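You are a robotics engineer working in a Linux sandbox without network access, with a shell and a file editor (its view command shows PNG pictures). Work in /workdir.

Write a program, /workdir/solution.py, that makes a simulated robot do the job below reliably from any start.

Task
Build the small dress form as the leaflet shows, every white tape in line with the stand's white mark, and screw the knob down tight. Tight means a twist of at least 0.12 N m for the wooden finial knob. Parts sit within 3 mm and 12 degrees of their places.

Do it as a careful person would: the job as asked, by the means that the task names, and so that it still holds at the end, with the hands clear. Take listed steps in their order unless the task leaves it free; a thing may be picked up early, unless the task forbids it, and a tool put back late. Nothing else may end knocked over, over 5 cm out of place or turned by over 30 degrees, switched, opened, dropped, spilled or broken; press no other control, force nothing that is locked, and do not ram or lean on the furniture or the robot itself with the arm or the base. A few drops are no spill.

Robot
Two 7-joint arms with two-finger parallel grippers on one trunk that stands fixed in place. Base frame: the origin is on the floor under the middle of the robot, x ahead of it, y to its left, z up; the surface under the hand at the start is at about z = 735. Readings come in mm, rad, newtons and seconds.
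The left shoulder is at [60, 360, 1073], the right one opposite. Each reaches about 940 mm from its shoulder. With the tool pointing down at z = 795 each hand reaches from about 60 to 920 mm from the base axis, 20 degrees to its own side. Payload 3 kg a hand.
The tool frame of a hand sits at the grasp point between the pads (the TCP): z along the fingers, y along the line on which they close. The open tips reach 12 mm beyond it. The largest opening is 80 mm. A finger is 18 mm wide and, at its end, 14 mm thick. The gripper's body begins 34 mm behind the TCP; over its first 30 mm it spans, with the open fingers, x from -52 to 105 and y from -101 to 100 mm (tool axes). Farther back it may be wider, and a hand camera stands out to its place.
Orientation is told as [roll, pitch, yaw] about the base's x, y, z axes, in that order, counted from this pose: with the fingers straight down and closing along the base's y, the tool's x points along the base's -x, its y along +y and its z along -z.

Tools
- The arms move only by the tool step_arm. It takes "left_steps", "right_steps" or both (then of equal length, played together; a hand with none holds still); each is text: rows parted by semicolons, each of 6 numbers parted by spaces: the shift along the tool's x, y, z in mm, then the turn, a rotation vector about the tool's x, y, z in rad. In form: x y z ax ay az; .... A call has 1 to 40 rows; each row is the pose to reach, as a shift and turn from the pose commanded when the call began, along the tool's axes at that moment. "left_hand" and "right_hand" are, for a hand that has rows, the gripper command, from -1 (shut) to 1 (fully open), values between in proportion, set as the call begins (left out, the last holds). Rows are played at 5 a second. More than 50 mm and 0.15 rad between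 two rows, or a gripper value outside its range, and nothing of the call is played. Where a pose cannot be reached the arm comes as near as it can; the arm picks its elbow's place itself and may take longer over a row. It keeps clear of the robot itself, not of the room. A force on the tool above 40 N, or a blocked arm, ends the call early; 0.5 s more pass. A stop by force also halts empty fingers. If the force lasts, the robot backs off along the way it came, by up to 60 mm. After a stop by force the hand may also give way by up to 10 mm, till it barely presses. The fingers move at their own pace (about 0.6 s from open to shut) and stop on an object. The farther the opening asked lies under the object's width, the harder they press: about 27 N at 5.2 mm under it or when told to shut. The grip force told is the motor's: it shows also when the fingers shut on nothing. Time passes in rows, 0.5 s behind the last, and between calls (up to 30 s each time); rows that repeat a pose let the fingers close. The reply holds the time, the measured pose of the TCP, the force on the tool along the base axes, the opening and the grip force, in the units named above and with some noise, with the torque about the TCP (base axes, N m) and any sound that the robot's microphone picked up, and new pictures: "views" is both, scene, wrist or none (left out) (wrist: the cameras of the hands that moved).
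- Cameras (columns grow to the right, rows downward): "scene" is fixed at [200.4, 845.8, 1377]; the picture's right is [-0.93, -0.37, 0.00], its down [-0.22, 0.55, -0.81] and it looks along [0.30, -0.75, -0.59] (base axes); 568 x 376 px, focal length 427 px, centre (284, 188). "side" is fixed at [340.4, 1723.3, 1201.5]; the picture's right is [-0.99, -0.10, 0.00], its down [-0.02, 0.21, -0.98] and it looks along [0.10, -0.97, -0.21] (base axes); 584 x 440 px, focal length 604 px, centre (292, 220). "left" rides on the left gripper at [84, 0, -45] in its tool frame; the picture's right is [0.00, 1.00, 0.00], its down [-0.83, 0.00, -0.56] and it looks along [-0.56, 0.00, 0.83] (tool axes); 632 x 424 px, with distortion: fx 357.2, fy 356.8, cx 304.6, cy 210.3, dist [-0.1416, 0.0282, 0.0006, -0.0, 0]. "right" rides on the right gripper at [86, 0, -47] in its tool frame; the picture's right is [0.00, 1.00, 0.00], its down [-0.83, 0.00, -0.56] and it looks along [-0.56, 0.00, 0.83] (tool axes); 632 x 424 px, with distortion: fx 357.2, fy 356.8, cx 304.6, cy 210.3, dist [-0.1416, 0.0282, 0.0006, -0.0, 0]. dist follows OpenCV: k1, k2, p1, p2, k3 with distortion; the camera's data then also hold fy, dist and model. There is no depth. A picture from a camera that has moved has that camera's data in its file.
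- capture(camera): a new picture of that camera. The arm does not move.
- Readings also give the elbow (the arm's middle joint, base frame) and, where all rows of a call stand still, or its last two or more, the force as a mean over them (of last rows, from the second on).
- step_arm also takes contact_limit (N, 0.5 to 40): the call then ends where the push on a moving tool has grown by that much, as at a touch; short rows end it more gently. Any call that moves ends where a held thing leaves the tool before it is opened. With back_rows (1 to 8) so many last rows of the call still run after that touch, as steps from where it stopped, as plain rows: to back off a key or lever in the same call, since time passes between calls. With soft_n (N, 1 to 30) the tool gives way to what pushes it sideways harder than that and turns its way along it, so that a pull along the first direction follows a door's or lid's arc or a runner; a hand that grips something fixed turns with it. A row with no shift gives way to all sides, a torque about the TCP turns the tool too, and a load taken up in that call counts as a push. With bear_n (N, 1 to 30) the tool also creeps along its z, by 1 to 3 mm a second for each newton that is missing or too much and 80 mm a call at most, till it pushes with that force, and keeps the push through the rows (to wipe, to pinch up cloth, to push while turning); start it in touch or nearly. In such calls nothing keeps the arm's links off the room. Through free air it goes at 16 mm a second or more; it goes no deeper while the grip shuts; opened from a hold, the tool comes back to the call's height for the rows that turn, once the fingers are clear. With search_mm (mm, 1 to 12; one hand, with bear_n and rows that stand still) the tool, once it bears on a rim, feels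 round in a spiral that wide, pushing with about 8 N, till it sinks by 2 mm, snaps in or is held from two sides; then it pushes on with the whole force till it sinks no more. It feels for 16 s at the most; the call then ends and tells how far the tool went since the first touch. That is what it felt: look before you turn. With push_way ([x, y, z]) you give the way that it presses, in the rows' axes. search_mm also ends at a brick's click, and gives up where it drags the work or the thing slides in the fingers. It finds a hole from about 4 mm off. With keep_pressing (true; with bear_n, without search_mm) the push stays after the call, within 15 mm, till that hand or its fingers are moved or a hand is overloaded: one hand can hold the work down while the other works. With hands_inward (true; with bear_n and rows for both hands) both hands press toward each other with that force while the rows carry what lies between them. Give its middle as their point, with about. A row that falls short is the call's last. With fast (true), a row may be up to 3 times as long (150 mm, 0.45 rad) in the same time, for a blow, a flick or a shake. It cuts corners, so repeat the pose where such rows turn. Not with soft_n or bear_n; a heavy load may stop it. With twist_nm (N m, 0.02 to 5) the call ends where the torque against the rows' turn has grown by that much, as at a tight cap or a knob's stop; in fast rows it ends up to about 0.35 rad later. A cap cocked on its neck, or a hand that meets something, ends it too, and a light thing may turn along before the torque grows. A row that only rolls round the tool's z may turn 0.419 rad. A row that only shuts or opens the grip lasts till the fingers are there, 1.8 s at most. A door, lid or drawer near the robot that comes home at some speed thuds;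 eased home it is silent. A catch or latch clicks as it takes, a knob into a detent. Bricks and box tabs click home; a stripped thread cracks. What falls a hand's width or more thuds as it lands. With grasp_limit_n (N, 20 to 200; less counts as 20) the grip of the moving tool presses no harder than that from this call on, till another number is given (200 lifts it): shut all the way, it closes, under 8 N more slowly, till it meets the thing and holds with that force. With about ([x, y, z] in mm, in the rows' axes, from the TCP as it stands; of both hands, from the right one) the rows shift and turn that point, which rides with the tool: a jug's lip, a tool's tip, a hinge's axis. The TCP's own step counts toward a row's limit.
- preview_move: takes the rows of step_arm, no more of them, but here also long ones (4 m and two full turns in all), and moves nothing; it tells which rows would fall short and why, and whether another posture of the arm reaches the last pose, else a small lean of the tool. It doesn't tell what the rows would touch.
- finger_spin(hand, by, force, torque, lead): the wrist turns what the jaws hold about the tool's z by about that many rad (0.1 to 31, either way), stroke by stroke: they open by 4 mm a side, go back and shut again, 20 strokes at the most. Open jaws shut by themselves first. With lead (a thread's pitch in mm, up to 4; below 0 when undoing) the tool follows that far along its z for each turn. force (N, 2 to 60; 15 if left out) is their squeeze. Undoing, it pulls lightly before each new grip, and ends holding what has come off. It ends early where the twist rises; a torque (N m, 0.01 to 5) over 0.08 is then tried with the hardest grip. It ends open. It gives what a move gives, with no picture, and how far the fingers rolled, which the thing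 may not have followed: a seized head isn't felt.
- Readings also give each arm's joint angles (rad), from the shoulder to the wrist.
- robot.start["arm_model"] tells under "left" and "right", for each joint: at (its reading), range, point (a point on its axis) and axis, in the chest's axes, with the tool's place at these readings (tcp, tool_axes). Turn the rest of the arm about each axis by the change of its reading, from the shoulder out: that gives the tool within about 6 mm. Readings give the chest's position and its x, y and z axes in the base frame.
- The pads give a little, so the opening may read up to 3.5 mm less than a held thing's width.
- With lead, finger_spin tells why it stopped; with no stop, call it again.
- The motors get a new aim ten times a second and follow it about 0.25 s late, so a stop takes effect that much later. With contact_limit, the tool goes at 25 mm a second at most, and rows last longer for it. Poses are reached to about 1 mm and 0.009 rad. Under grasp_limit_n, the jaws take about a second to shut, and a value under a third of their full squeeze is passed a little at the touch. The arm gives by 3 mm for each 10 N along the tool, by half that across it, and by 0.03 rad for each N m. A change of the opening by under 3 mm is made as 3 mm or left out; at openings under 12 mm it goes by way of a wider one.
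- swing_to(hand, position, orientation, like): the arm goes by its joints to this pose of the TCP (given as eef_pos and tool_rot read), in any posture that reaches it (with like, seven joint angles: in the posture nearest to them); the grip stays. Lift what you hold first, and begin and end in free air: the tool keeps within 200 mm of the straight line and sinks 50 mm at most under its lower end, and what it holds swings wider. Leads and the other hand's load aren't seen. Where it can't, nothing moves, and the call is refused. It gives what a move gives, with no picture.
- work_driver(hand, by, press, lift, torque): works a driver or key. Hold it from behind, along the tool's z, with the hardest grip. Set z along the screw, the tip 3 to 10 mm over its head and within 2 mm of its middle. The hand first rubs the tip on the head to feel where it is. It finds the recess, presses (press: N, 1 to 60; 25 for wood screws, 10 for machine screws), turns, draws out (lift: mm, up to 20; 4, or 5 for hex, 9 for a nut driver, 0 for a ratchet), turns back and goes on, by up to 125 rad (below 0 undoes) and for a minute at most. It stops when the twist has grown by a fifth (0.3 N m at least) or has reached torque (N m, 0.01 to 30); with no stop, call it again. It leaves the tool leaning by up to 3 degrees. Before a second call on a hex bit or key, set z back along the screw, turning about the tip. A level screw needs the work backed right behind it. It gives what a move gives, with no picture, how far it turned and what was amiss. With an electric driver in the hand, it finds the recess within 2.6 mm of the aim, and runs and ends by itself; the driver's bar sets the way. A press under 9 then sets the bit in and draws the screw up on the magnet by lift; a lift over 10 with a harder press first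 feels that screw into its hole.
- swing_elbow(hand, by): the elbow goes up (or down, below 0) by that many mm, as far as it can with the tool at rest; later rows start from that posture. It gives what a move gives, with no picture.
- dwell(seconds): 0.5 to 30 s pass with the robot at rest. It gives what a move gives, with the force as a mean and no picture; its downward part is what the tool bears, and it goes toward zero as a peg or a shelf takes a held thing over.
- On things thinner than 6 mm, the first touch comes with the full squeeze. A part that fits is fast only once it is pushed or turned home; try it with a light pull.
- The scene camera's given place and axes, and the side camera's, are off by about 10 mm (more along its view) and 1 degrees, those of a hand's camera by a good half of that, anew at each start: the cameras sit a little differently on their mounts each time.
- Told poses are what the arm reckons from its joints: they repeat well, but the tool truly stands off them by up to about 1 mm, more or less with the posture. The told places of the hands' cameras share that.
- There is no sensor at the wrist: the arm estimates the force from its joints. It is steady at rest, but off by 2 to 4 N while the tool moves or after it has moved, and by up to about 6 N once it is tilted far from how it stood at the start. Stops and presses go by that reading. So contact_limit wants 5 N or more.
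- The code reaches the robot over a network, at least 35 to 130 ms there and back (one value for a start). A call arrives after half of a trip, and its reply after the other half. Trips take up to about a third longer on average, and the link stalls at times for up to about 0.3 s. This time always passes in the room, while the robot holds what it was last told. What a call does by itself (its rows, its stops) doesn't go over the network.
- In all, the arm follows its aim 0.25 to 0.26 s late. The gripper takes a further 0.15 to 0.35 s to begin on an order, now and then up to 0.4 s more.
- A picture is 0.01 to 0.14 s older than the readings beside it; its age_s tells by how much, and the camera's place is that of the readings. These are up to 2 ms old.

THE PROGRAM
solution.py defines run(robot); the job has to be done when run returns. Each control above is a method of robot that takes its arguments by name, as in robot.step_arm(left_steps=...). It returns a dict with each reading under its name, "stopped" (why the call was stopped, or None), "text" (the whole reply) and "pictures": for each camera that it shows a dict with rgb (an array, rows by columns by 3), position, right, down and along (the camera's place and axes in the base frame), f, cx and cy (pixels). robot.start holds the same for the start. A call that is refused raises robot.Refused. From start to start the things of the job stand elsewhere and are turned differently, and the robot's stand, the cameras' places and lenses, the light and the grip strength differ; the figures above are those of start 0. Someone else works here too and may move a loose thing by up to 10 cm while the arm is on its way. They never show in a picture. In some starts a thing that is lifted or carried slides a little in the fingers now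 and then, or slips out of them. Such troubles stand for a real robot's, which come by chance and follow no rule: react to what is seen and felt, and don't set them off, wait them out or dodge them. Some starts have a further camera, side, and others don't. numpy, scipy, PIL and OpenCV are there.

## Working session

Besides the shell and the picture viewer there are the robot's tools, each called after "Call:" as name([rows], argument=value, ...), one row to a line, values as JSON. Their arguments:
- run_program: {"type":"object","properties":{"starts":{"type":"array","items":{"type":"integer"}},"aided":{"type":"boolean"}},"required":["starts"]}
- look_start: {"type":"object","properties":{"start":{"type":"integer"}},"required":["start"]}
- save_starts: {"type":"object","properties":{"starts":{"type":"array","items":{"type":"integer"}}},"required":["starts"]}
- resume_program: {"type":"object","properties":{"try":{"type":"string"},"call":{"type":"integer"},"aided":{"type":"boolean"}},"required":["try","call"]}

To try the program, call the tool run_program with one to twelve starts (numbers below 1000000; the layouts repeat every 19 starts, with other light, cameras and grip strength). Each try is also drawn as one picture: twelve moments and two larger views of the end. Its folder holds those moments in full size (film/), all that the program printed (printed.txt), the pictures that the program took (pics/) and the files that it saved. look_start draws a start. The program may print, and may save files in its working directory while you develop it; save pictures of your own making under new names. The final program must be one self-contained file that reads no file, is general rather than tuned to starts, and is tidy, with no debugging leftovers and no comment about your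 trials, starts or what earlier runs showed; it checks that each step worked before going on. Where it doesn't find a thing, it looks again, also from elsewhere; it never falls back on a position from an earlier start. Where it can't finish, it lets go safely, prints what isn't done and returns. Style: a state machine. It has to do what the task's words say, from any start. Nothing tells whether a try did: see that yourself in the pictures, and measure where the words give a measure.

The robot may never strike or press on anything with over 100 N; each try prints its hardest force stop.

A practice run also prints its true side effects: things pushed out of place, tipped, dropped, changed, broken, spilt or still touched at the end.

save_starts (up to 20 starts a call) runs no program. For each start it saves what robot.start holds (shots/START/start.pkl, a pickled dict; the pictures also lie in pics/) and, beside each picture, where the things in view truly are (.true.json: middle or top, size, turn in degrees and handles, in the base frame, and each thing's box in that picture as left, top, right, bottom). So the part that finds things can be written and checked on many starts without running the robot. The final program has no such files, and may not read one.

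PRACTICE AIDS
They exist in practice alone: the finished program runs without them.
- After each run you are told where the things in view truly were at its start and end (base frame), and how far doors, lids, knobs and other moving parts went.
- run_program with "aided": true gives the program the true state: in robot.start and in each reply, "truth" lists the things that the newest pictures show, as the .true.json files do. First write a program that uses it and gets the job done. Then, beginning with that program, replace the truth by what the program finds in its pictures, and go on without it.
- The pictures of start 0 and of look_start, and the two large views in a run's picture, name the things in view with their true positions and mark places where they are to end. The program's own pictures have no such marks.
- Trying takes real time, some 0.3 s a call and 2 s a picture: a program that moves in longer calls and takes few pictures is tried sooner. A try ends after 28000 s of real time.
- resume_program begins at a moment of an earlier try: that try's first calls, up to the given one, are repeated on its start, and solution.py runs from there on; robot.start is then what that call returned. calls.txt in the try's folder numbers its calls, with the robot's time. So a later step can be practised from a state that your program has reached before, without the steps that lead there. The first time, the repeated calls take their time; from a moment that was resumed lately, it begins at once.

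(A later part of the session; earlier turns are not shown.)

View /workdir/runs/020_start0/film.png

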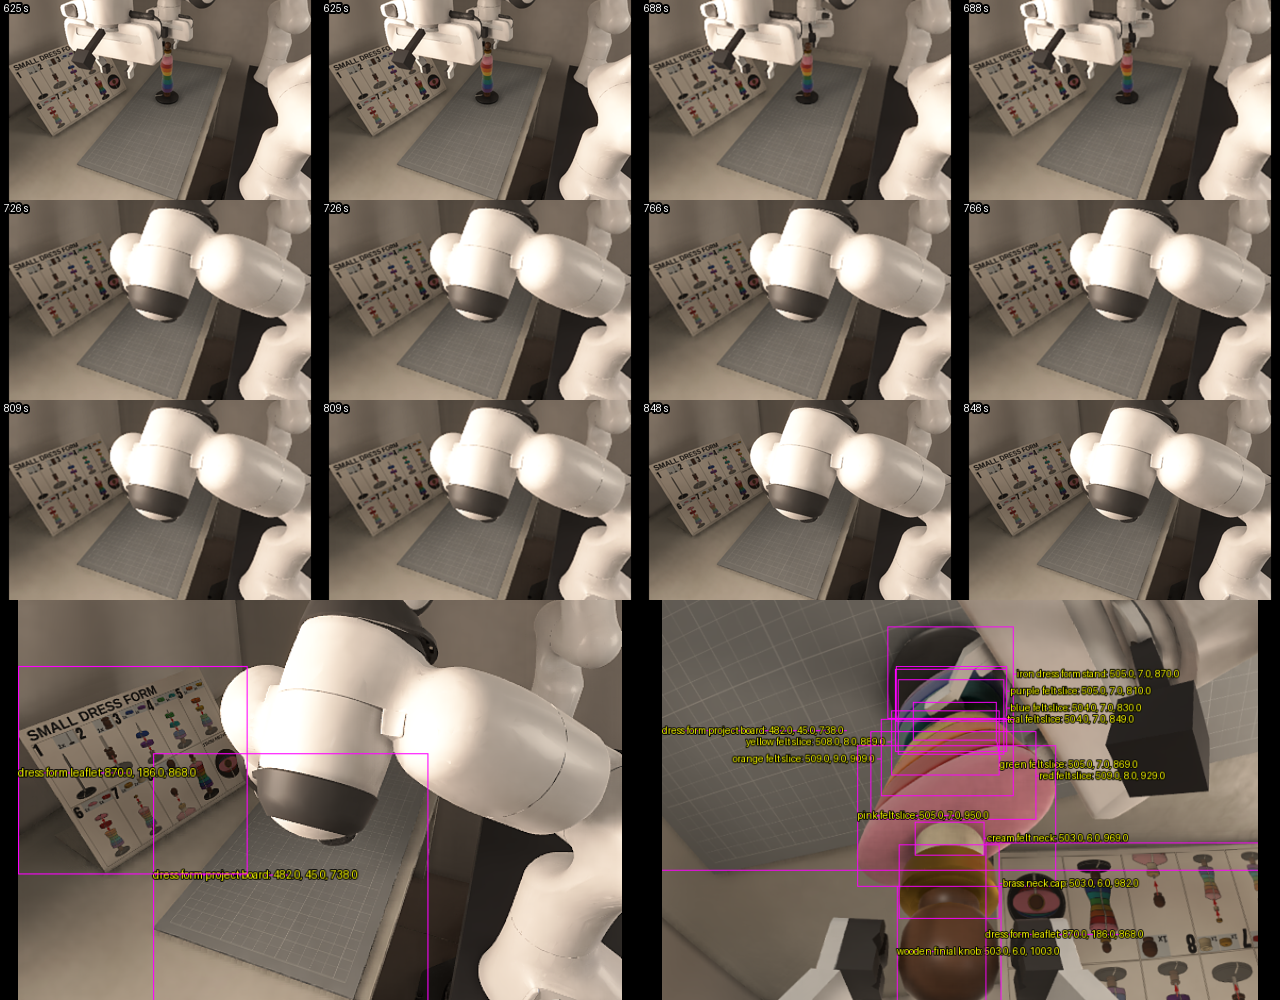

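```bash
cd /workdir; ls; wc -l src/*.py; cat build.py; cat src/00_head.py src/10_shapes.py
```

```text
build.py
cam0.py
debug_part.py
dev.py
gridcal.py
kin0.py
lib0.py
mont.py
pics
replay.py
runs
shots
solution.py
src
start0
tmp
   97 src/00_head.py
  152 src/10_shapes.py
  259 src/20_vision.py
  268 src/30_find.py
  185 src/40_arm.py
  131 src/50_plan.py
  381 src/60_job.py
 1473 total
import glob,sys,re
code=''.join(open(f).read() for f in sorted(glob.glob('/workdir/src/*.py')))
if 'final' in sys.argv: code=''.join(l for l in code.splitlines(True) if not l.rstrip().endswith('#dbg'))
else: code+=open('/workdir/debug_part.py').read()
for extra in sys.argv[1:]:
    if extra.endswith('.pkl'):
        import pickle,os; d=pickle.load(open(extra,'rb')); k=re.search(r'start(\d+)',extra)[1]; d['start']=pickle.load(open(sorted(glob.glob(f'/workdir/runs/*_start{k}/start.pkl'))[-1],'rb')); d['start'].pop('pictures',0)
        if os.environ.get('STATE'): d['state']=os.environ['STATE']
        code+='\nRESUME=pickle.loads(%r)\n'%pickle.dumps(d)
    if extra.endswith('.py'): code+='\n'+open(extra).read()
open('/workdir/solution.py','w').write(code); compile(code,'solution.py','exec'); print(len(code.splitlines()),'lines')
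"""Builds the small dress form: threads the parts on the stand's rod and screws the knob down.

Lengths are in mm, angles in rad, poses are 4 x 4 matrices in the robot's base frame.
"""
import copy
import itertools
from collections import Counter, namedtuple
from enum import Enum, auto

import cv2
import numpy as np
from scipy.spatial.transform import Rotation

TABLE_Z = 735.0
BOARD_Z = 741.0
BOARD_SIZE = np.array([360.0, 880.0])
UP = np.array([0.0, 0.0, 1.0])
TOOL_DOWN = np.diag([-1.0, 1.0, -1.0])
DEGREE = np.pi / 180


# ---------------------------------------------------------------- geometry

def turn(vector):
    return cv2.Rodrigues(np.array(vector, float))[0]


def frame(position=(0, 0, 0), axes=np.eye(3)):
    pose = np.eye(4)
    pose[:3, :3], pose[:3, 3] = axes, position
    return pose


def inverse(pose):
    return frame(-pose[:3, 3] @ pose[:3, :3], pose[:3, :3].T)


def apply(pose, points):
    return np.asarray(points, float) @ pose[:3, :3].T + pose[:3, 3]


def turn_vector(axes):
    return cv2.Rodrigues(np.ascontiguousarray(axes))[0].ravel()


def offset(pose, origin):
    """Shift and turn that lead from origin to pose, along the base's axes."""
    return np.r_[pose[:3, 3] - origin[:3, 3], turn_vector(pose[:3, :3] @ origin[:3, :3].T)]


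def nudged(pose, step):
    """The pose after a shift and a turn about its own origin, along the base's axes."""
    return frame(pose[:3, 3] + step[:3], turn(step[3:6]) @ pose[:3, :3])


def shifted(pose, shift):
    return frame(pose[:3, 3] + shift, pose[:3, :3])


def at_height(pose, z):
    return shifted(pose, (z - pose[2, 3]) * UP)


def upright(position, yaw):
    return frame(position, turn(yaw * UP))


def tool_pose(position, yaw=0.0, pitch=0.0, roll=0.0):
    return frame(position, Rotation.from_euler("xyz", [roll, pitch, yaw]).as_matrix() @ TOOL_DOWN)


def yaw_of(pose):
    return np.arctan2(pose[1, 0] - pose[0, 1], pose[0, 0] + pose[1, 1])


def tilt_of(pose):
    return np.arccos(np.clip(pose[2, 2], -1, 1))


def wrap(angle):
    return (angle + np.pi) % (2 * np.pi) - np.pi


def norm(vectors):
    return np.linalg.norm(vectors, axis=-1)


def box(*spans):
    """The corners of a box with these spans along x, y and z."""
    return np.array(list(itertools.product(*spans)), float)


def apart(pose, other):
    """Distance of two poses as seen from above."""
    return norm(pose[:2, 3] - other[:2, 3])


# ---------------------------------------------------------------- the kit

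OUTLINE, CREASE, DARK, LIGHT = range(4)
Edge = namedtuple("Edge", "points ways kind colour")
AROUND = np.linspace(0, 2 * np.pi, 48, endpoint=False)


def ring(height, half_length, front=None, back=None, power=2.4):
    """A level circle or superellipse round the z axis; the front is toward -y."""
    if front is None:
        front, back, power = half_length, half_length, 2.0
    c, s = np.cos(AROUND), np.sin(AROUND)
    x = half_length * np.sign(c) * np.abs(c) ** (2 / power)
    y = np.where(s < 0, -front, back) * np.abs(s) ** (2 / power)
    return np.c_[x, y, np.full(len(x), height)]


def oblong(height, half_x, y0, y1, count=5):
    """Points along the sides of a level rectangle, anticlockwise, and the ways along them."""
    corners = np.array([[-half_x, y0, height], [half_x, y0, height], [half_x, y1, height], [-half_x, y1, height]])
    ways = np.roll(corners, -1, 0) - corners
    points = corners[:, None] + np.linspace(0.25, 0.75, count)[:, None] * ways[:, None]
    return points.reshape(-1, 3), np.repeat(ways / norm(ways)[:, None], count, 0)


def loop(points):
    """A closed line's points and the ways along it."""
    ways = np.roll(points, -1, 0) - np.roll(points, 1, 0)
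    return points, ways / norm(ways)[:, None]


class Shape:
    """A body lofted through rings. Its origin is at the foot of its axis, which is that of its hole."""

    def __init__(self, name, colour, rings, bore=None, taped=False, soft=False, flat_top=True):
        self.name, self.colour, self.taped, self.soft, self.flat_top = name, colour, taped, soft, flat_top
        self.skin = np.array([ring(*row) for row in rings])
        self.points = self.skin.reshape(-1, 3)
        low, high = self.points.min(0), self.points.max(0)
        self.size, self.middle, self.height = high - low, (high + low) / 2, high[2]
        self.tape = None
        if taped:
            self.bore = oblong(self.height, 5.3, -3.3, 3.3)
            self.tape = np.array([0.0, self.skin[-1, :, 1].min() + 4.2, self.height])
        else:
            self.bore = loop(ring(self.height, bore)[::2]) if bore else None

    def edges(self, eye, project):
        """The edges that a camera at eye sees."""
        pixels = project(self.points).astype(np.float32)
        hull = cv2.convexHull(pixels, clockwise=True, returnPoints=False).ravel()
        ahead = np.roll(hull, -1)
        lengths = norm(pixels[ahead] - pixels[hull])
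        ends = np.cumsum(lengths)
        along = (np.arange(72) + 0.5) / 72 * ends[-1]
        side = np.searchsorted(ends, along)
        a, b = hull[side], ahead[side]
        ways = self.points[b] - self.points[a]
        points = self.points[b] - ways * ((ends[side] - along) / lengths[side])[:, None]
        solid = np.abs(a // len(AROUND) - b // len(AROUND)) <= 1
        found = [Edge(points[solid], ways[solid], OUTLINE, self.colour)]
        if eye[2] > self.height + 8:
            if self.flat_top:
                rim, ways = loop(self.skin[-1])
                facing = np.einsum("ij,ij->i", np.cross(ways, UP), eye - rim) > 0.35 * (eye[2] - self.height)
                found.append(Edge(rim[facing], ways[facing], CREASE, self.colour))
            if self.bore:
                found.append(Edge(*self.bore, DARK, self.colour))
        return found


def uncovered(edges, project, covers, margin=3):
    """What is left of edges a margin of pixels beside some convex bodies."""
    sides = []
    for body in covers:
        corners = cv2.convexHull(project(body).astype(np.float32), clockwise=True)[:, 0]
        ways = np.roll(corners, -1, 0) - corners
        sides.append((corners, ways[:, ::-1] * [-1, 1] / (norm(ways)[:, None] + 1e-9)))
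    for edge in edges:
        pixels, clear = project(edge.points), np.ones(len(edge.points), bool)
        for corners, normals in sides:
            clear &= (pixels @ normals.T - (corners * normals).sum(1)).max(1) > margin
        yield edge._replace(points=edge.points[clear], ways=edge.ways[clear])


class Knob(Shape):
    """A ball on a collar."""

    COLLAR = [(0, 9.4), (4, 9.4)]
    BALL = [(7, 9.5), (10, 12.6), (14, 13.2), (18, 13.4), (22, 13.1), (25, 11.9), (28, 8.9), (31, 4)]

    def __init__(self, colour):
        super().__init__("knob", colour, self.COLLAR + self.BALL, flat_top=False)
        self.collar, self.ball = (Shape("", colour, rings, flat_top=False) for rings in (self.COLLAR, self.BALL))

    def edges(self, eye, project):
        return [*uncovered(self.collar.edges(eye, project), project, [self.ball.points], 0),
                *uncovered(self.ball.edges(eye, project), project, [self.collar.points], 0)]


# Half length, front and back of the torso every 10 mm from the hips up; a slice is 20 mm of it.
TORSO = [(41.8, 24.0, 27.8), (43.0, 25.8, 29.4), (42.5, 25.6, 28.6), (41.5, 25.3, 28.0), (38.4, 23.2, 25.6),
         (35.5, 21.6, 23.0), (31.4, 21.3, 20.5), (30.5, 20.7, 19.6), (30.6, 21.0, 19.6), (33.4, 25.0, 20.4),
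         (35.7, 27.5, 20.8), (37.3, 30.8, 21.3), (39.0, 31.4, 21.7), (41.2, 28.2, 21.5), (43.6, 24.6, 21.5)]
SHOULDERS = [(0, *TORSO[-1]), (6, 45.7, 23.5, 21.6), (11, 45.6, 21.7, 21.0, 2.33), (16, 36.7, 17.5, 18.7, 2.13),
             (22, 17.0, 13.5, 14.0, 2.0)]

# A colour is its hue and the spread of it in degrees, then the least and the greatest saturation.
WOOD = (21, 9, 0.25, 0.6)
FELTS = {"purple": (280, 25, 0.1, 1), "blue": (226, 20, 0.1, 1), "teal": (181, 22, 0.1, 1), "green": (116, 30, 0.1, 1),
         "yellow": (45, 8, 0.35, 1), "orange": (24, 8, 0.4, 1), "red": (2, 7, 0.25, 1)}
COLUMN = Shape("column", WOOD, [(0, 17), (4, 17), (22, 15.5), (35, 17), (40, 17)], bore=6.8)
SLICES = [Shape(name + " slice", colour, [(10 * k, *TORSO[2 * i + k]) for k in range(3)], taped=True, soft=True)
          for i, (name, colour) in enumerate(FELTS.items())]
PINK = Shape("pink slice", (347, 9, 0.15, 0.55), SHOULDERS, taped=True, soft=True, flat_top=False)
NECK = Shape("neck", (39, 14, 0.11, 0.4), [(0, 13), (16, 13)], bore=6.5, soft=True)
CAP = Shape("neck cap", (39, 10, 0.35, 1), [(0, 16), (7, 16), (9.5, 13), (11, 8)], bore=2.8, flat_top=False)
KNOB = Knob(WOOD)

# The leaflet's order, and the height of each part's foot over the foot of the stand.
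ORDER = [COLUMN, *SLICES, PINK, NECK, CAP, KNOB]
SEAT = dict(zip(ORDER, np.cumsum([18] + [shape.height - 0.1 * shape.soft for shape in ORDER[:-1]])))
ROD_TOP = 256.0
TIP_Z = BOARD_Z + ROD_TOP


class Stand(Shape):
    """The black foot with its white mark, under the parts that are on it already.

    The grey rod hardly shows against the board, so it is only known from the foot.
    """

    MARK = np.array([[0.0, -56.2, 11.5], [0.0, -21.8, 18.0]])
    ROD = np.r_[ring(18, 5.5), ring(ROD_TOP, 5.5)]

    def __init__(self, stacked=()):
        super().__init__("stand", None, [(0, 54), (3, 56.2), (10, 56.2), (18, 17)], flat_top=False)
        self.tape = self.MARK[0] + 0.3 * (self.MARK[1] - self.MARK[0])
        self.stacked = list(stacked)
        self.bodies = [shape.points + SEAT[shape] * UP for shape in stacked] + [self.ROD]

    def edges(self, eye, project):
        line, way = np.linspace(*self.MARK, 12)[1:-1], self.MARK[1] - self.MARK[0]
        foot = [Edge(line + [2.8 * side, 0, 0], np.tile(side * way, (len(line), 1)), LIGHT, None) for side in (1, -1)]
        foot.append(super().edges(eye, project)[0]._replace(kind=DARK))
        found = list(uncovered(foot, project, self.bodies))
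        for level, shape in enumerate(self.stacked):
            seat = SEAT[shape] * UP
            outline = shape.edges(eye - seat, lambda points: project(points + seat))[0]
            found += uncovered([outline._replace(points=outline.points + seat)], project, self.bodies[level + 1:])
        return found
```

```bash
cd /workdir; cat src/20_vision.py src/30_find.py
```

```text
# ---------------------------------------------------------------- pictures

class View:
    """One picture of a hand camera, with what is needed to measure in it."""

    def __init__(self, picture, camera):
        self.camera, self.rgb = camera, picture["rgb"]
        self.told = frame(picture["position"], np.c_[picture["right"], picture["down"], picture["along"]])
        self.focal = np.array([picture["f"], picture.get("fy", picture["f"])])
        self.centre = np.array([picture["cx"], picture["cy"]])
        self.dist = np.array(picture.get("dist", [0.0] * 5), float)
        self.hidden = np.zeros(self.rgb.shape[:2], np.uint8)
        self.layers = None

    @property
    def pose(self):
        return self.told @ self.camera.correction

    def bare(self, origin=np.eye(4)):
        """The same picture with nothing hidden, measuring in the frame of origin."""
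        view = copy.copy(self)
        view.told, view.hidden = inverse(origin) @ self.told, np.zeros_like(self.hidden)
        return view

    def local(self, points):
        pose = self.pose
        return (points - pose[:3, 3]) @ pose[:3, :3]

    def pixels(self, local):
        xy = local[..., :2] / np.maximum(local[..., 2:], 1.0)
        r2 = np.minimum((xy ** 2).sum(-1, keepdims=True), 2.5)
        k1, k2, p1, p2, k3 = self.dist
        skew = np.array([p2, p1])
        bent = xy * (1 + r2 * (k1 + r2 * (k2 + r2 * k3)) + 2 * (xy @ skew)[..., None]) + r2 * skew
        return bent * self.focal + self.centre

    def project(self, points):
        return self.pixels(self.local(np.asarray(points, float)))

    def rays(self, pixels):
        matrix = np.array([[self.focal[0], 0, self.centre[0]], [0, self.focal[1], self.centre[1]], [0, 0, 1]])
        xy = cv2.undistortPoints(np.array(pixels, float).reshape(-1, 1, 2), matrix, self.dist)[:, 0]
        return np.c_[xy, np.ones(len(xy))] @ self.pose[:3, :3].T

    def on_level(self, pixels, z):
        """Where the pixels' rays meet the level z; rays that point upward end far away."""
        rays, eye = self.rays(pixels), self.pose[:3, 3]
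        return eye + rays * ((z - eye[2]) / np.minimum(rays[:, 2], -0.02))[:, None]

    def scale(self, point):
        """Pixels per mm at a point."""
        return self.focal[0] / max(self.local(np.asarray(point, float))[2], 30.0)

    def hide(self, points, margin=3):
        """Marks the pixels behind a convex body as not to be measured."""
        hull = cv2.convexHull(np.clip(self.project(points), -2000, 2000).astype(np.int32))
        cv2.fillConvexPoly(self.hidden, hull, 1)
        cv2.polylines(self.hidden, [hull], True, 1, 2 * margin)

    def shows(self, pixels, border=3):
        rows, columns = self.hidden.shape
        inside = np.all((pixels >= border) & (pixels < np.array([columns, rows]) - border), -1)
        u, v = np.clip(pixels, 0, [columns - 1, rows - 1]).astype(int).T
        return inside & (self.hidden[v, u] == 0)

    def sample(self, pixels):
        """Lab colour and balanced RGB at an array of pixels."""
        if self.layers is None:
            rgb = cv2.GaussianBlur(self.rgb.astype(np.float32), (0, 0), 0.6) * self.camera.balance
            self.layers = cv2.cvtColor(np.clip(rgb / 255, 0, 1), cv2.COLOR_RGB2Lab), rgb
        if pixels is None:
            return self.layers
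        where = np.atleast_3d(pixels).astype(np.float32) if pixels.ndim == 3 else pixels[None].astype(np.float32)
        found = [cv2.remap(layer, where, None, cv2.INTER_LINEAR, borderMode=cv2.BORDER_REPLICATE)
                 for layer in self.layers]
        return found if pixels.ndim == 3 else [layer[0] for layer in found]


class Camera:
    """What is learnt about a hand camera: its colour balance and how it really sits on its mount."""

    def __init__(self):
        self.correction, self.calibrated = np.eye(4), False
        self.balance = np.ones(3, np.float32)

    def balance_on(self, views):
        """The board is the coolest grey of any size in the pictures."""
        small = [cv2.resize(view.rgb[:300], None, fx=1 / 8, fy=1 / 8, interpolation=cv2.INTER_AREA) for view in views]
        rgb = np.concatenate([image.reshape(-1, 3) for image in small]).astype(float)
        rgb = rgb[(rgb.min(1) > 30) & (rgb.max(1) < 240)]
        tint = np.log(rgb / rgb[:, 1:2])
        warmth = tint[:, 0] - tint[:, 2]
        low, high = np.percentile(warmth, [5, 25])
        self.balance = np.exp(-np.median(tint[(warmth >= low) & (warmth <= high)], 0)).astype(np.float32)
        for view in views:
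            view.layers = None


def ramp(value, low, high):
    return np.clip((value - low) / (high - low), 0, 1)


def hue_and_saturation(rgb):
    hsv = cv2.cvtColor(np.atleast_3d(rgb) if rgb.ndim == 3 else rgb[None], cv2.COLOR_RGB2HSV).reshape(rgb.shape)
    return hsv[..., 0], hsv[..., 1] * hsv[..., 2] / (hsv[..., 2] + 8)


def likeness(rgb, colour):
    """How much colours look like a part's, from 0 to 1. A colour of None is black."""
    hue, saturation = hue_and_saturation(rgb)
    if colour is None:
        return ramp(saturation, 0.45, 0.3)
    wanted, width, palest, richest = colour
    return (ramp(np.abs((hue - wanted + 180) % 360 - 180), 1.6 * width, width)
            * ramp(saturation, 0.6 * palest, 1.2 * palest) * ramp(saturation, richest + 0.08, richest))


# ---------------------------------------------------------------- fitting shapes to pictures

Match = namedtuple("Match", "thing view points normals pixels weights kinds")
FREE = np.array([30, 30, 10, 0.35, 0.35, 1.0])
FLAT = np.array([30, 30, 0.2, 0.002, 0.002, 1.0])
MOUNT = np.array([10, 10, 12, 0.015, 0.015, 0.015])
SQUASH_SPREAD = 0.008
STEPS = np.arange(-20, 21)
SLOPE = np.array([(STEPS - at) * np.exp(-0.5 * ((STEPS - at) / 1.8) ** 2) for at in STEPS[5:-5]]) / 3.24
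INSIDE = np.array([(STEPS < at - 1) & (STEPS >= at - 5) for at in STEPS[5:-5]]) / 4.0
OUTSIDE = INSIDE[::-1, ::-1]


class Thing:
    """A shape at a pose. A soft thing in the fingers is squashed along an axis of its own."""

    def __init__(self, shape, pose, spread=FREE):
        self.shape, self.pose = shape, pose
        self.expected, self.spread = pose, spread
        self.squash, self.expected_squash, self.squash_axis = 0.0, 0.0, None
        self.ignored = []
        self.support, self.matches = 0.0, []

    def stretch(self, points):
        """How far each point moves when the thing is squashed flat."""
        if self.squash_axis is None:
            return np.zeros_like(points)
        return -np.outer((points - self.shape.middle) @ self.squash_axis, self.squash_axis)

    def place(self, points):
        return apply(self.pose, points + self.squash * self.stretch(points))

    @property
    def middle(self):
        return apply(self.pose, self.shape.middle)

    @property
    def hull(self):
        return self.place(self.shape.points)

    def match(self, view, reach):
        """Looks for the shape's edges in the view, up to reach pixels across where they should be."""
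        eye = apply(inverse(self.pose), view.pose[:3, 3])
        edges = self.shape.edges(eye, lambda points: view.project(self.place(points)))
        points, ways = np.concatenate([edge.points for edge in edges]), np.concatenate([edge.ways for edge in edges])
        owners = np.repeat(np.arange(len(edges)), [len(edge.points) for edge in edges])
        kinds = np.array([edge.kind for edge in edges])[owners]
        pixels = view.project(self.place(points))
        along = view.project(self.place(points + 0.02 * ways / norm(ways)[:, None])) - pixels
        normals = along[:, ::-1] * [-1, 1] / (norm(along)[:, None] + 1e-9)
        keep = view.shows(pixels) & ~np.isin(kinds, self.ignored)
        if keep.sum() < 8:
            return None
        points, owners, kinds, pixels, normals = points[keep], owners[keep], kinds[keep], pixels[keep], normals[keep]
        step = max(0.5, reach / 14)
        lab, rgb = view.sample(pixels[:, None] + step * STEPS[:, None] * normals[:, None])
        rise = SLOPE @ lab
        strength = norm(rise * [0.7, 1, 1])
        like = np.concatenate([likeness(rgb[owners == owner], edges[owner].colour) for owner in np.unique(owners)])
        inside, outside = like @ INSIDE.T, like @ OUTSIDE.T
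        kind = kinds[:, None]
        strength = np.select([kind == OUTLINE, kind == CREASE, kind == DARK],
                             [strength * (0.2 + inside) * (1.3 - outside) / 1.56, strength * inside,
                              np.maximum(rise[..., 0], 0) * (0.2 + outside)], np.maximum(-rise[..., 0], 0))
        peaks = (strength[:, 1:-1] >= strength[:, :-2]) & (strength[:, 1:-1] > strength[:, 2:])
        nearness = np.exp(-0.5 * (step * STEPS[6:-6] / reach) ** 2)
        score = np.sqrt(strength[:, 1:-1]) * peaks * nearness
        best, rows = score.argmax(1) + 1, np.arange(len(score))
        pure = np.where(kind >= DARK, np.abs(rise[..., 0]), norm(rise * [0.7, 1, 1]))
        before, peak, after = (pure[rows, best + i] for i in (-1, 0, 1))
        fine = np.clip(0.5 * (after - before) / np.maximum(2 * peak - before - after, 1e-3), -1, 1)
        found = pixels + (step * (STEPS[5:-5][best] + fine))[:, None] * normals
        weights = ramp(strength[rows, best], 0.6, 5.0) * (score.max(1) > 0) * view.shows(found)
        if reach > 4:
            weights *= kinds != CREASE
        return Match(self, view, points, normals, found, weights, kinds)


def misses(match):
    """How far, in pixels, each of the model's edge points is from the edge found for it."""
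    return np.einsum("ij,ij->i", match.view.project(match.thing.place(match.points)) - match.pixels, match.normals)


def adjust(matches, things, cameras, tolerance):
    """One robust Gauss-Newton step on the things' poses and squash and on the cameras' mounts."""
    first = {id(item): 7 * i for i, item in enumerate([*things, *cameras])}
    hessian, slope = np.zeros((7 * len(first),) * 2), np.zeros(7 * len(first))
    for item in [*things, *cameras]:
        if isinstance(item, Camera):
            drift, spread = np.r_[offset(item.correction, np.eye(4)), 0], MOUNT
        else:
            drift, spread = np.r_[offset(item.pose, item.expected), item.squash - item.expected_squash], item.spread
        own, stiffness = first[id(item)] + np.arange(7), np.r_[spread, SQUASH_SPREAD] ** -2.0
        hessian[own, own] += stiffness
        slope[own] += stiffness * drift
    for match in matches:
        thing, view, miss = match.thing, match.view, misses(match)
        world = thing.place(match.points)
        local = view.local(world)
        here = view.pixels(local)
        pull = np.stack([((view.pixels(local + 0.01 * axis) - here) * match.normals).sum(1) / 0.01
                         for axis in np.eye(3)], 1)
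        push = pull @ view.pose[:3, :3].T
        blocks = [push, np.cross(world - thing.pose[:3, 3], push),
                  (push * (thing.stretch(match.points) @ thing.pose[:3, :3].T)).sum(1)]
        own = first[id(thing)] + np.arange(7)
        if id(view.camera) in first:
            axes = view.camera.correction[:3, :3].T
            blocks += [-pull @ axes, -np.cross(local, pull) @ axes]
            own = np.r_[own, first[id(view.camera)] + np.arange(6)]
        jacobian = np.column_stack(blocks)
        weights = match.weights / (1 + (miss / tolerance) ** 2) ** 2 / (2 * tolerance) ** 2
        hessian[np.ix_(own, own)] += jacobian.T @ (jacobian * weights[:, None])
        slope[own] += jacobian.T @ (weights * miss)
    step = -np.linalg.solve(hessian, slope)
    for item in [*things, *cameras]:
        own = step[first[id(item)]:][:7]
        if isinstance(item, Camera):
            item.correction = nudged(item.correction, own)
        else:
            item.pose, item.squash = nudged(item.pose, own), np.clip(item.squash + own[6], 0, 0.45)


def fit(sightings, reach, cameras=()):
    """Fits things to the views that show them, from up to reach mm off; sightings are (thing, view) pairs.

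    Each thing's support becomes the share of its edge points that lie on an edge in the pictures.
    """
    things = list({id(thing): thing for thing, _ in sightings}.values())
    spans = [max(reach * view.scale(thing.middle), 2.0) for thing, view in sightings]
    levels = int(np.ceil(np.log(max(spans) / 2) / np.log(1.6)))
    for level in [0, *range(levels + 1), levels]:
        now = [max(span / 1.6 ** level, 2.0) for span in spans]
        matches = [match for (thing, view), span in zip(sightings, now) if (match := thing.match(view, span))]
        for _ in range(3):
            adjust(matches, things, cameras, 0.45 * np.median(now))
    for thing in things:
        thing.matches = [match for match in matches if match.thing is thing]
        scores = [(np.sqrt(m.weights) * ramp(np.abs(misses(m)), 1.8, 0.9))[m.kinds != CREASE] for m in thing.matches]
        thing.support = np.concatenate(scores).mean() if sum(map(len, scores)) >= 20 else 0.0


# ---------------------------------------------------------------- finding things

CELL, LEVEL = 2.5, BOARD_Z + 15
GRID_X, GRID_Y = np.arange(180, 950, CELL), np.arange(-900, 900, CELL)
GRID = np.stack(np.meshgrid(GRID_X, GRID_Y, indexing="ij"), -1)


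def from_above(view, z):
    """The view's colours laid out on the level z over GRID, and where it shows that level."""
    points = np.dstack([GRID, np.full(GRID.shape[:2], z)])
    local = view.local(points)
    pixels = view.pixels(local)
    seen = view.shows(pixels.reshape(-1, 2), 1).reshape(GRID.shape[:2])
    seen &= (norm(local[..., :2]) < 1.4 * local[..., 2]) & (norm(local) < 2.0 * (view.pose[2, 3] - z))
    return view.sample(pixels)[1], seen


def band_mean(values, seen, inner, outer):
    """Mean of the seen cells between two radii round each cell, and the share of them that is seen."""
    reach = int(outer / CELL)
    radius = CELL * np.hypot(*np.mgrid[-reach:reach + 1, -reach:reach + 1])
    kernel = ((radius >= inner) & (radius <= outer)).astype(np.float32)
    share = cv2.filter2D(seen.astype(np.float32), -1, kernel / kernel.sum())
    return cv2.filter2D((values * seen).astype(np.float32), -1, kernel / kernel.sum()) / (share + 1e-3), share


def guesses(view, level, shape, allowed, most=3):
    """Rough poses of blobs that have the shape's colour and size, the likeliest first."""
    rgb, seen = level
    length, width = shape.size[:2]
    if shape.colour is None:
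        grey = rgb.max(-1)
        like = ramp(grey / np.median(grey[seen & allowed]), 0.8, 0.5) * likeness(rgb, None)
    else:
        like = likeness(rgb, shape.colour)
    body, share = band_mean(like, seen, 0.3 * width * (shape.colour is None), 0.45 * width)
    score = body - band_mean(like, seen, 0.5 * length + 8, 0.5 * length + 18)[0]
    if shape is NECK:
        wall = band_mean(rgb[..., 1], seen, 8, 12)[0]
        hole = ramp(band_mean(rgb[..., 1], seen, 0, 4)[0] / (wall + 1), 0.9, 0.4)
        score = 0.5 * score + hole * band_mean(like, seen, 8, 12)[0]
    score = cv2.GaussianBlur(score * (share > 0.7) * allowed, (0, 0), 0.12 * width / CELL)
    for _ in range(most):
        peak = np.unravel_index(score.argmax(), score.shape)
        if score[peak] < 0.22:
            return
        near = norm(GRID - GRID[peak]) < 0.5 * length + 12
        score[near] = 0
        centre, yaw = GRID[peak], 0.0
        if shape.taped:
            mass = (like * seen)[near] + 1e-6
            centre = np.average(GRID[near], 0, mass)
            axis = np.linalg.eigh(np.cov(GRID[near].T, aweights=mass))[1][:, 1]
            yaw = np.arctan2(axis[1], axis[0])
        middle = view.on_level(view.project([*centre, LEVEL]), BOARD_Z + 0.6 * shape.height)[0]
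        yield upright([*middle[:2], BOARD_Z], yaw)


def tape_contrast(thing, view):
    """How much whiter it is where the tape should be than beside it."""
    spots = thing.shape.tape + np.array([[x, y, 0] for x in (0, -8, 8) for y in (-1.5, 0, 1.5)])
    pixels = view.project(thing.place(spots))
    if not view.shows(pixels).all():
        return 0.0
    white = view.sample(pixels)[1].min(1).reshape(3, 3).mean(1)
    return float(1 - white[1:].max() / (white[0] + 1))


def face_front(thing, views, yaws):
    """Turns a thing about its middle by the one of these angles that puts its tape on white."""
    def turned(yaw):
        centre = frame(thing.shape.middle)
        return Thing(thing.shape, thing.pose @ centre @ upright((0, 0, 0), yaw) @ inverse(centre), thing.spread)
    return max(map(turned, yaws), key=lambda option: sum(tape_contrast(option, view) for view in views))


def locate(shape, pose, views, reach, spread=FLAT):
    """Fits the shape to the views from a rough pose."""
    thing = Thing(shape, pose, spread)
    fit([(thing, view) for view in views], reach)
    if shape.tape is not None:
        thing = face_front(thing, views, np.arange(0, 360, 180 if shape.taped else 3) * DEGREE)
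        fit([(thing, view) for view in views], 4)
    return thing


def in_sight(view, point):
    return view.shows(view.project([point]), 8)[0] and norm(view.local(point)) < 2.0 * (view.pose[2, 3] - point[2])


def find_board(views):
    """Pose of the middle of the grey board, with its length along y."""
    grey, count = np.zeros((2, *GRID.shape[:2]), np.float32)
    for view in views:
        rgb, seen = from_above(view, BOARD_Z)
        rgb = cv2.blur(rgb, (3, 3)) + 1
        grey += seen * ramp(np.abs(np.log(rgb[..., 0] / rgb[..., 2]) - 0.01), 0.11, 0.04) * (rgb[..., 1] > 40)
        count += seen
    grey /= np.maximum(count, 1)
    best = None
    for yaw in np.arange(-12, 13, 1.0) * DEGREE:
        steps = CELL * np.arange(-110, 111), CELL * np.arange(-205, 206)
        local = np.abs(np.stack(np.meshgrid(*steps, indexing="ij"), -1) @ turn(yaw * UP)[:2, :2])
        outside = (local - BOARD_SIZE / 2).max(-1)
        kernel = np.where(outside < 0, np.where(outside > -25, 1.0, 0.2), -1.0 * (outside < 25))
        score = cv2.filter2D(grey, -1, kernel.astype(np.float32), borderType=cv2.BORDER_CONSTANT)
        peak = np.unravel_index(score.argmax(), score.shape)
        if best is None or score[peak] > best[0]:
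            best = score[peak], upright([*GRID[peak], BOARD_Z], yaw)
    return best[1]


def beyond(board, xy):
    """How far points are outside the board's edge; negative on the board."""
    return (np.abs((np.asarray(xy) - board[:2, 3]) @ board[:2, :2]) - BOARD_SIZE / 2).max(-1)


def find_leaflet(views, board, things):
    """Points on the leaflet, which leans back from the front of the print that is seen behind the board."""
    local = (GRID - board[:2, 3]) @ board[:2, :2]
    behind = (local[..., 0] > BOARD_SIZE[0] / 2 + 12) & (np.abs(local[..., 1]) < BOARD_SIZE[1] / 2 + 40)
    for thing in things:
        behind &= norm(GRID - thing.middle[:2]) > thing.shape.size[0] / 2 + 25
    ink = np.zeros(GRID.shape[:2], bool)
    for view in views:
        rgb, seen = from_above(view, TABLE_Z)
        image = np.clip(rgb, 0, 255).astype(np.uint8)
        darker = (1 - (image + 1.0) / (cv2.medianBlur(image, 21) + 1.0)).max(-1) > 0.25
        ink |= darker & behind & (cv2.erode(seen.astype(np.uint8), np.ones((5, 5), np.uint8)) > 0)
    count, labels = cv2.connectedComponents(cv2.dilate(ink.astype(np.uint8), np.ones((17, 17), np.uint8)))
    sizes = np.bincount(labels[ink], minlength=count)
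    if sizes.max() < 150:
        return np.empty((0, 3))
    cells = np.argwhere(ink & (labels == sizes.argmax()))[:, ::-1].astype(np.int32)
    sheet = cv2.fillConvexPoly(np.zeros(ink.shape, np.uint8), cv2.convexHull(cells), 1)
    sheet = cv2.dilate(sheet, np.ones((7, 13), np.uint8))
    front = [(GRID_X[sheet[:, j].argmax()], GRID_Y[j]) for j in np.flatnonzero(sheet.any(0))[::5]]
    return np.array([[x + 0.45 * rise, y, TABLE_Z + rise] for x, y in front for rise in range(0, 281, 14)])


def colour_share(thing, view):
    """How much of the thing's face has its colour."""
    skin = thing.shape.skin[-1 if thing.shape.flat_top else len(thing.shape.skin) // 2, ::3]
    pixels = view.project(thing.place(skin * [0.75, 0.75, 1]))
    return likeness(view.sample(pixels)[1], thing.shape.colour).mean()


def merit(thing, views):
    """How well a fitted thing agrees with the views, from 0 to 1."""
    return thing.support * min(1.0, 0.3 + np.mean([colour_share(thing, view) for view in views]))


def sightings_in(views, shapes, allowed):
    """Every likely place of each shape in each view, as (view, thing) pairs."""
    found = []
    for view in views:
        level = from_above(view, LEVEL)
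        found += [(view, locate(shape, pose, [view], 10))
                  for shape in shapes for pose in guesses(view, level, shape, allowed)]
    return [(view, thing) for view, thing in found if merit(thing, [view]) > 0.4]


def agree(sightings):
    """For each shape the sightings of the place that the views speak for most; no two share a place."""
    groups = []
    for view, thing in sightings:
        group = [(other_view, other) for other_view, other in sightings
                 if other.shape is thing.shape and apart(other.pose, thing.pose) < 30]
        views = {seen_in for seen_in, _ in sightings if in_sight(seen_in, thing.middle)} | {view}
        total = sum(merit(other, [other_view]) ** 3 for other_view, other in group)
        groups.append((total / (len(views) + 0.5), merit(thing, [view]), thing, group))
    chosen = {}
    for _, _, thing, group in sorted(groups, key=lambda entry: entry[:2], reverse=True):
        if thing.shape not in chosen and all(apart(thing.pose, other.pose) > 22 for other, _ in chosen.values()):
            chosen[thing.shape] = thing, group
    return chosen


def lies_flat(pose):
    return tilt_of(pose) < 4 * DEGREE and abs(pose[2, 3] - BOARD_Z) < 2.5


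def resolve(chosen, cameras=()):
    """Fits each thing to all the views that saw it, together with the mounts of these cameras."""
    things, matches, pairs = [], [], []
    for best, group in chosen.values():
        thing = Thing(best.shape, best.pose, FLAT)
        things.append(thing)
        for view, other in group:
            if abs(wrap(yaw_of(other.pose) - yaw_of(best.pose))) < 15 * DEGREE:
                matches += [match._replace(thing=thing) for match in other.matches]
                pairs.append((thing, view))
    if not things:
        return {}
    for tolerance in (20, 12, 7, 4, 2, 1, 1):
        adjust(matches, things, cameras, tolerance)
    for thing in things:
        if thing.shape in ORDER[:-1]:
            trial = Thing(thing.shape, thing.pose)
            fit([(trial, view) for other, view in pairs if other is thing], 4)
            if not lies_flat(trial.pose) and trial.support > 0.5:
                thing.pose, thing.spread = trial.pose, FREE
    fit(pairs, 2, cameras)
    return {thing.shape: thing for thing in things}


def find_bare_stand(views, allowed):
    shape = Stand()
    stand = resolve(agree(sightings_in(views, [shape], allowed))).get(shape)
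    return stand and locate(shape, stand.pose, [view for view in views if in_sight(view, stand.middle)], 3)


def find_loaded_stand(views, allowed, shape, last_pose):
    """The stand under its parts, which may hide the mark; it is tried at several angles in each likely place."""
    places, best = [last_pose], None
    for view in views:
        places += [pose for pose in guesses(view, from_above(view, LEVEL), shape, allowed, 1)
                   if all(apart(pose, other) > 8 for other in places)]
    for spin, place in itertools.product((0, 30, -30, 60, -60), places):
        stand = Thing(shape, upright(place[:3, 3], yaw_of(last_pose) + spin * DEGREE), FLAT)
        pairs = [(stand, view) for view in views if in_sight(view, stand.middle)]
        if pairs:
            fit(pairs, 12)
            best = stand if stand.support > (best.support if best else 0.55) else best
        if best and best.support > 0.72:
            break
    return best


def refit(thing, view, reach):
    """The loose thing as a close view shows it, flat on the board unless it clearly isn't."""
    free = Thing(thing.shape, thing.pose, FLAT if thing.shape is KNOB else FREE)
    fit([(free, view)], reach)
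    flat = Thing(thing.shape, upright([*free.pose[:2, 3], BOARD_Z], yaw_of(free.pose)), FLAT)
    fit([(flat, view)], 3)
    return flat if flat.support > free.support - 0.12 else free


STEADY = np.array([1.0, 0.6, 0.7, 0.04, 0.025, 0.03])
SLIDING = np.array([8, 0.6, 8, 0.04, 0.3, 0.03])
SLIDES = [(0, 0, 0), (0, 8, 0), (9, 0, 0), (-9, 0, 0), (0, 0, 0.35), (0, 0, -0.35), (0, 6, 0.7), (0, 6, -0.7)]


def fit_in_hand(shape, pose, view, width, spread, ignored=()):
    """Fits the held thing in the tool's frame, centred between the pads and squashed to their width."""
    thing = Thing(shape, shifted(pose, [0, -apply(pose, shape.middle)[1], 0]), spread)
    thing.ignored = ignored
    if shape is KNOB:
        for body in finger_bodies(width):
            view.hide(body, 4)
    if shape.soft:
        thing.squash = thing.expected_squash = max(0.0, 1 - (width + 1.4) / np.ptp(thing.hull[:, 1]))
        thing.squash_axis = thing.pose[1, :3]
    fit([(thing, view)], 3 if spread is STEADY else 6)
    return thing


def find_in_hand(shape, expected, view, width):
    """The held thing in the tool's frame; it may have slid along the pads or turned between them."""
    best = fit_in_hand(shape, expected, view, width, STEADY)
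    for along, down, pitch in SLIDES:
        if best.support < 0.75:
            guess = frame((along, 0, down), turn([0, pitch, 0])) @ expected
            thing = fit_in_hand(shape, guess, view, width, SLIDING)
            best = thing if thing.support > best.support + 0.08 else best
    return best
```

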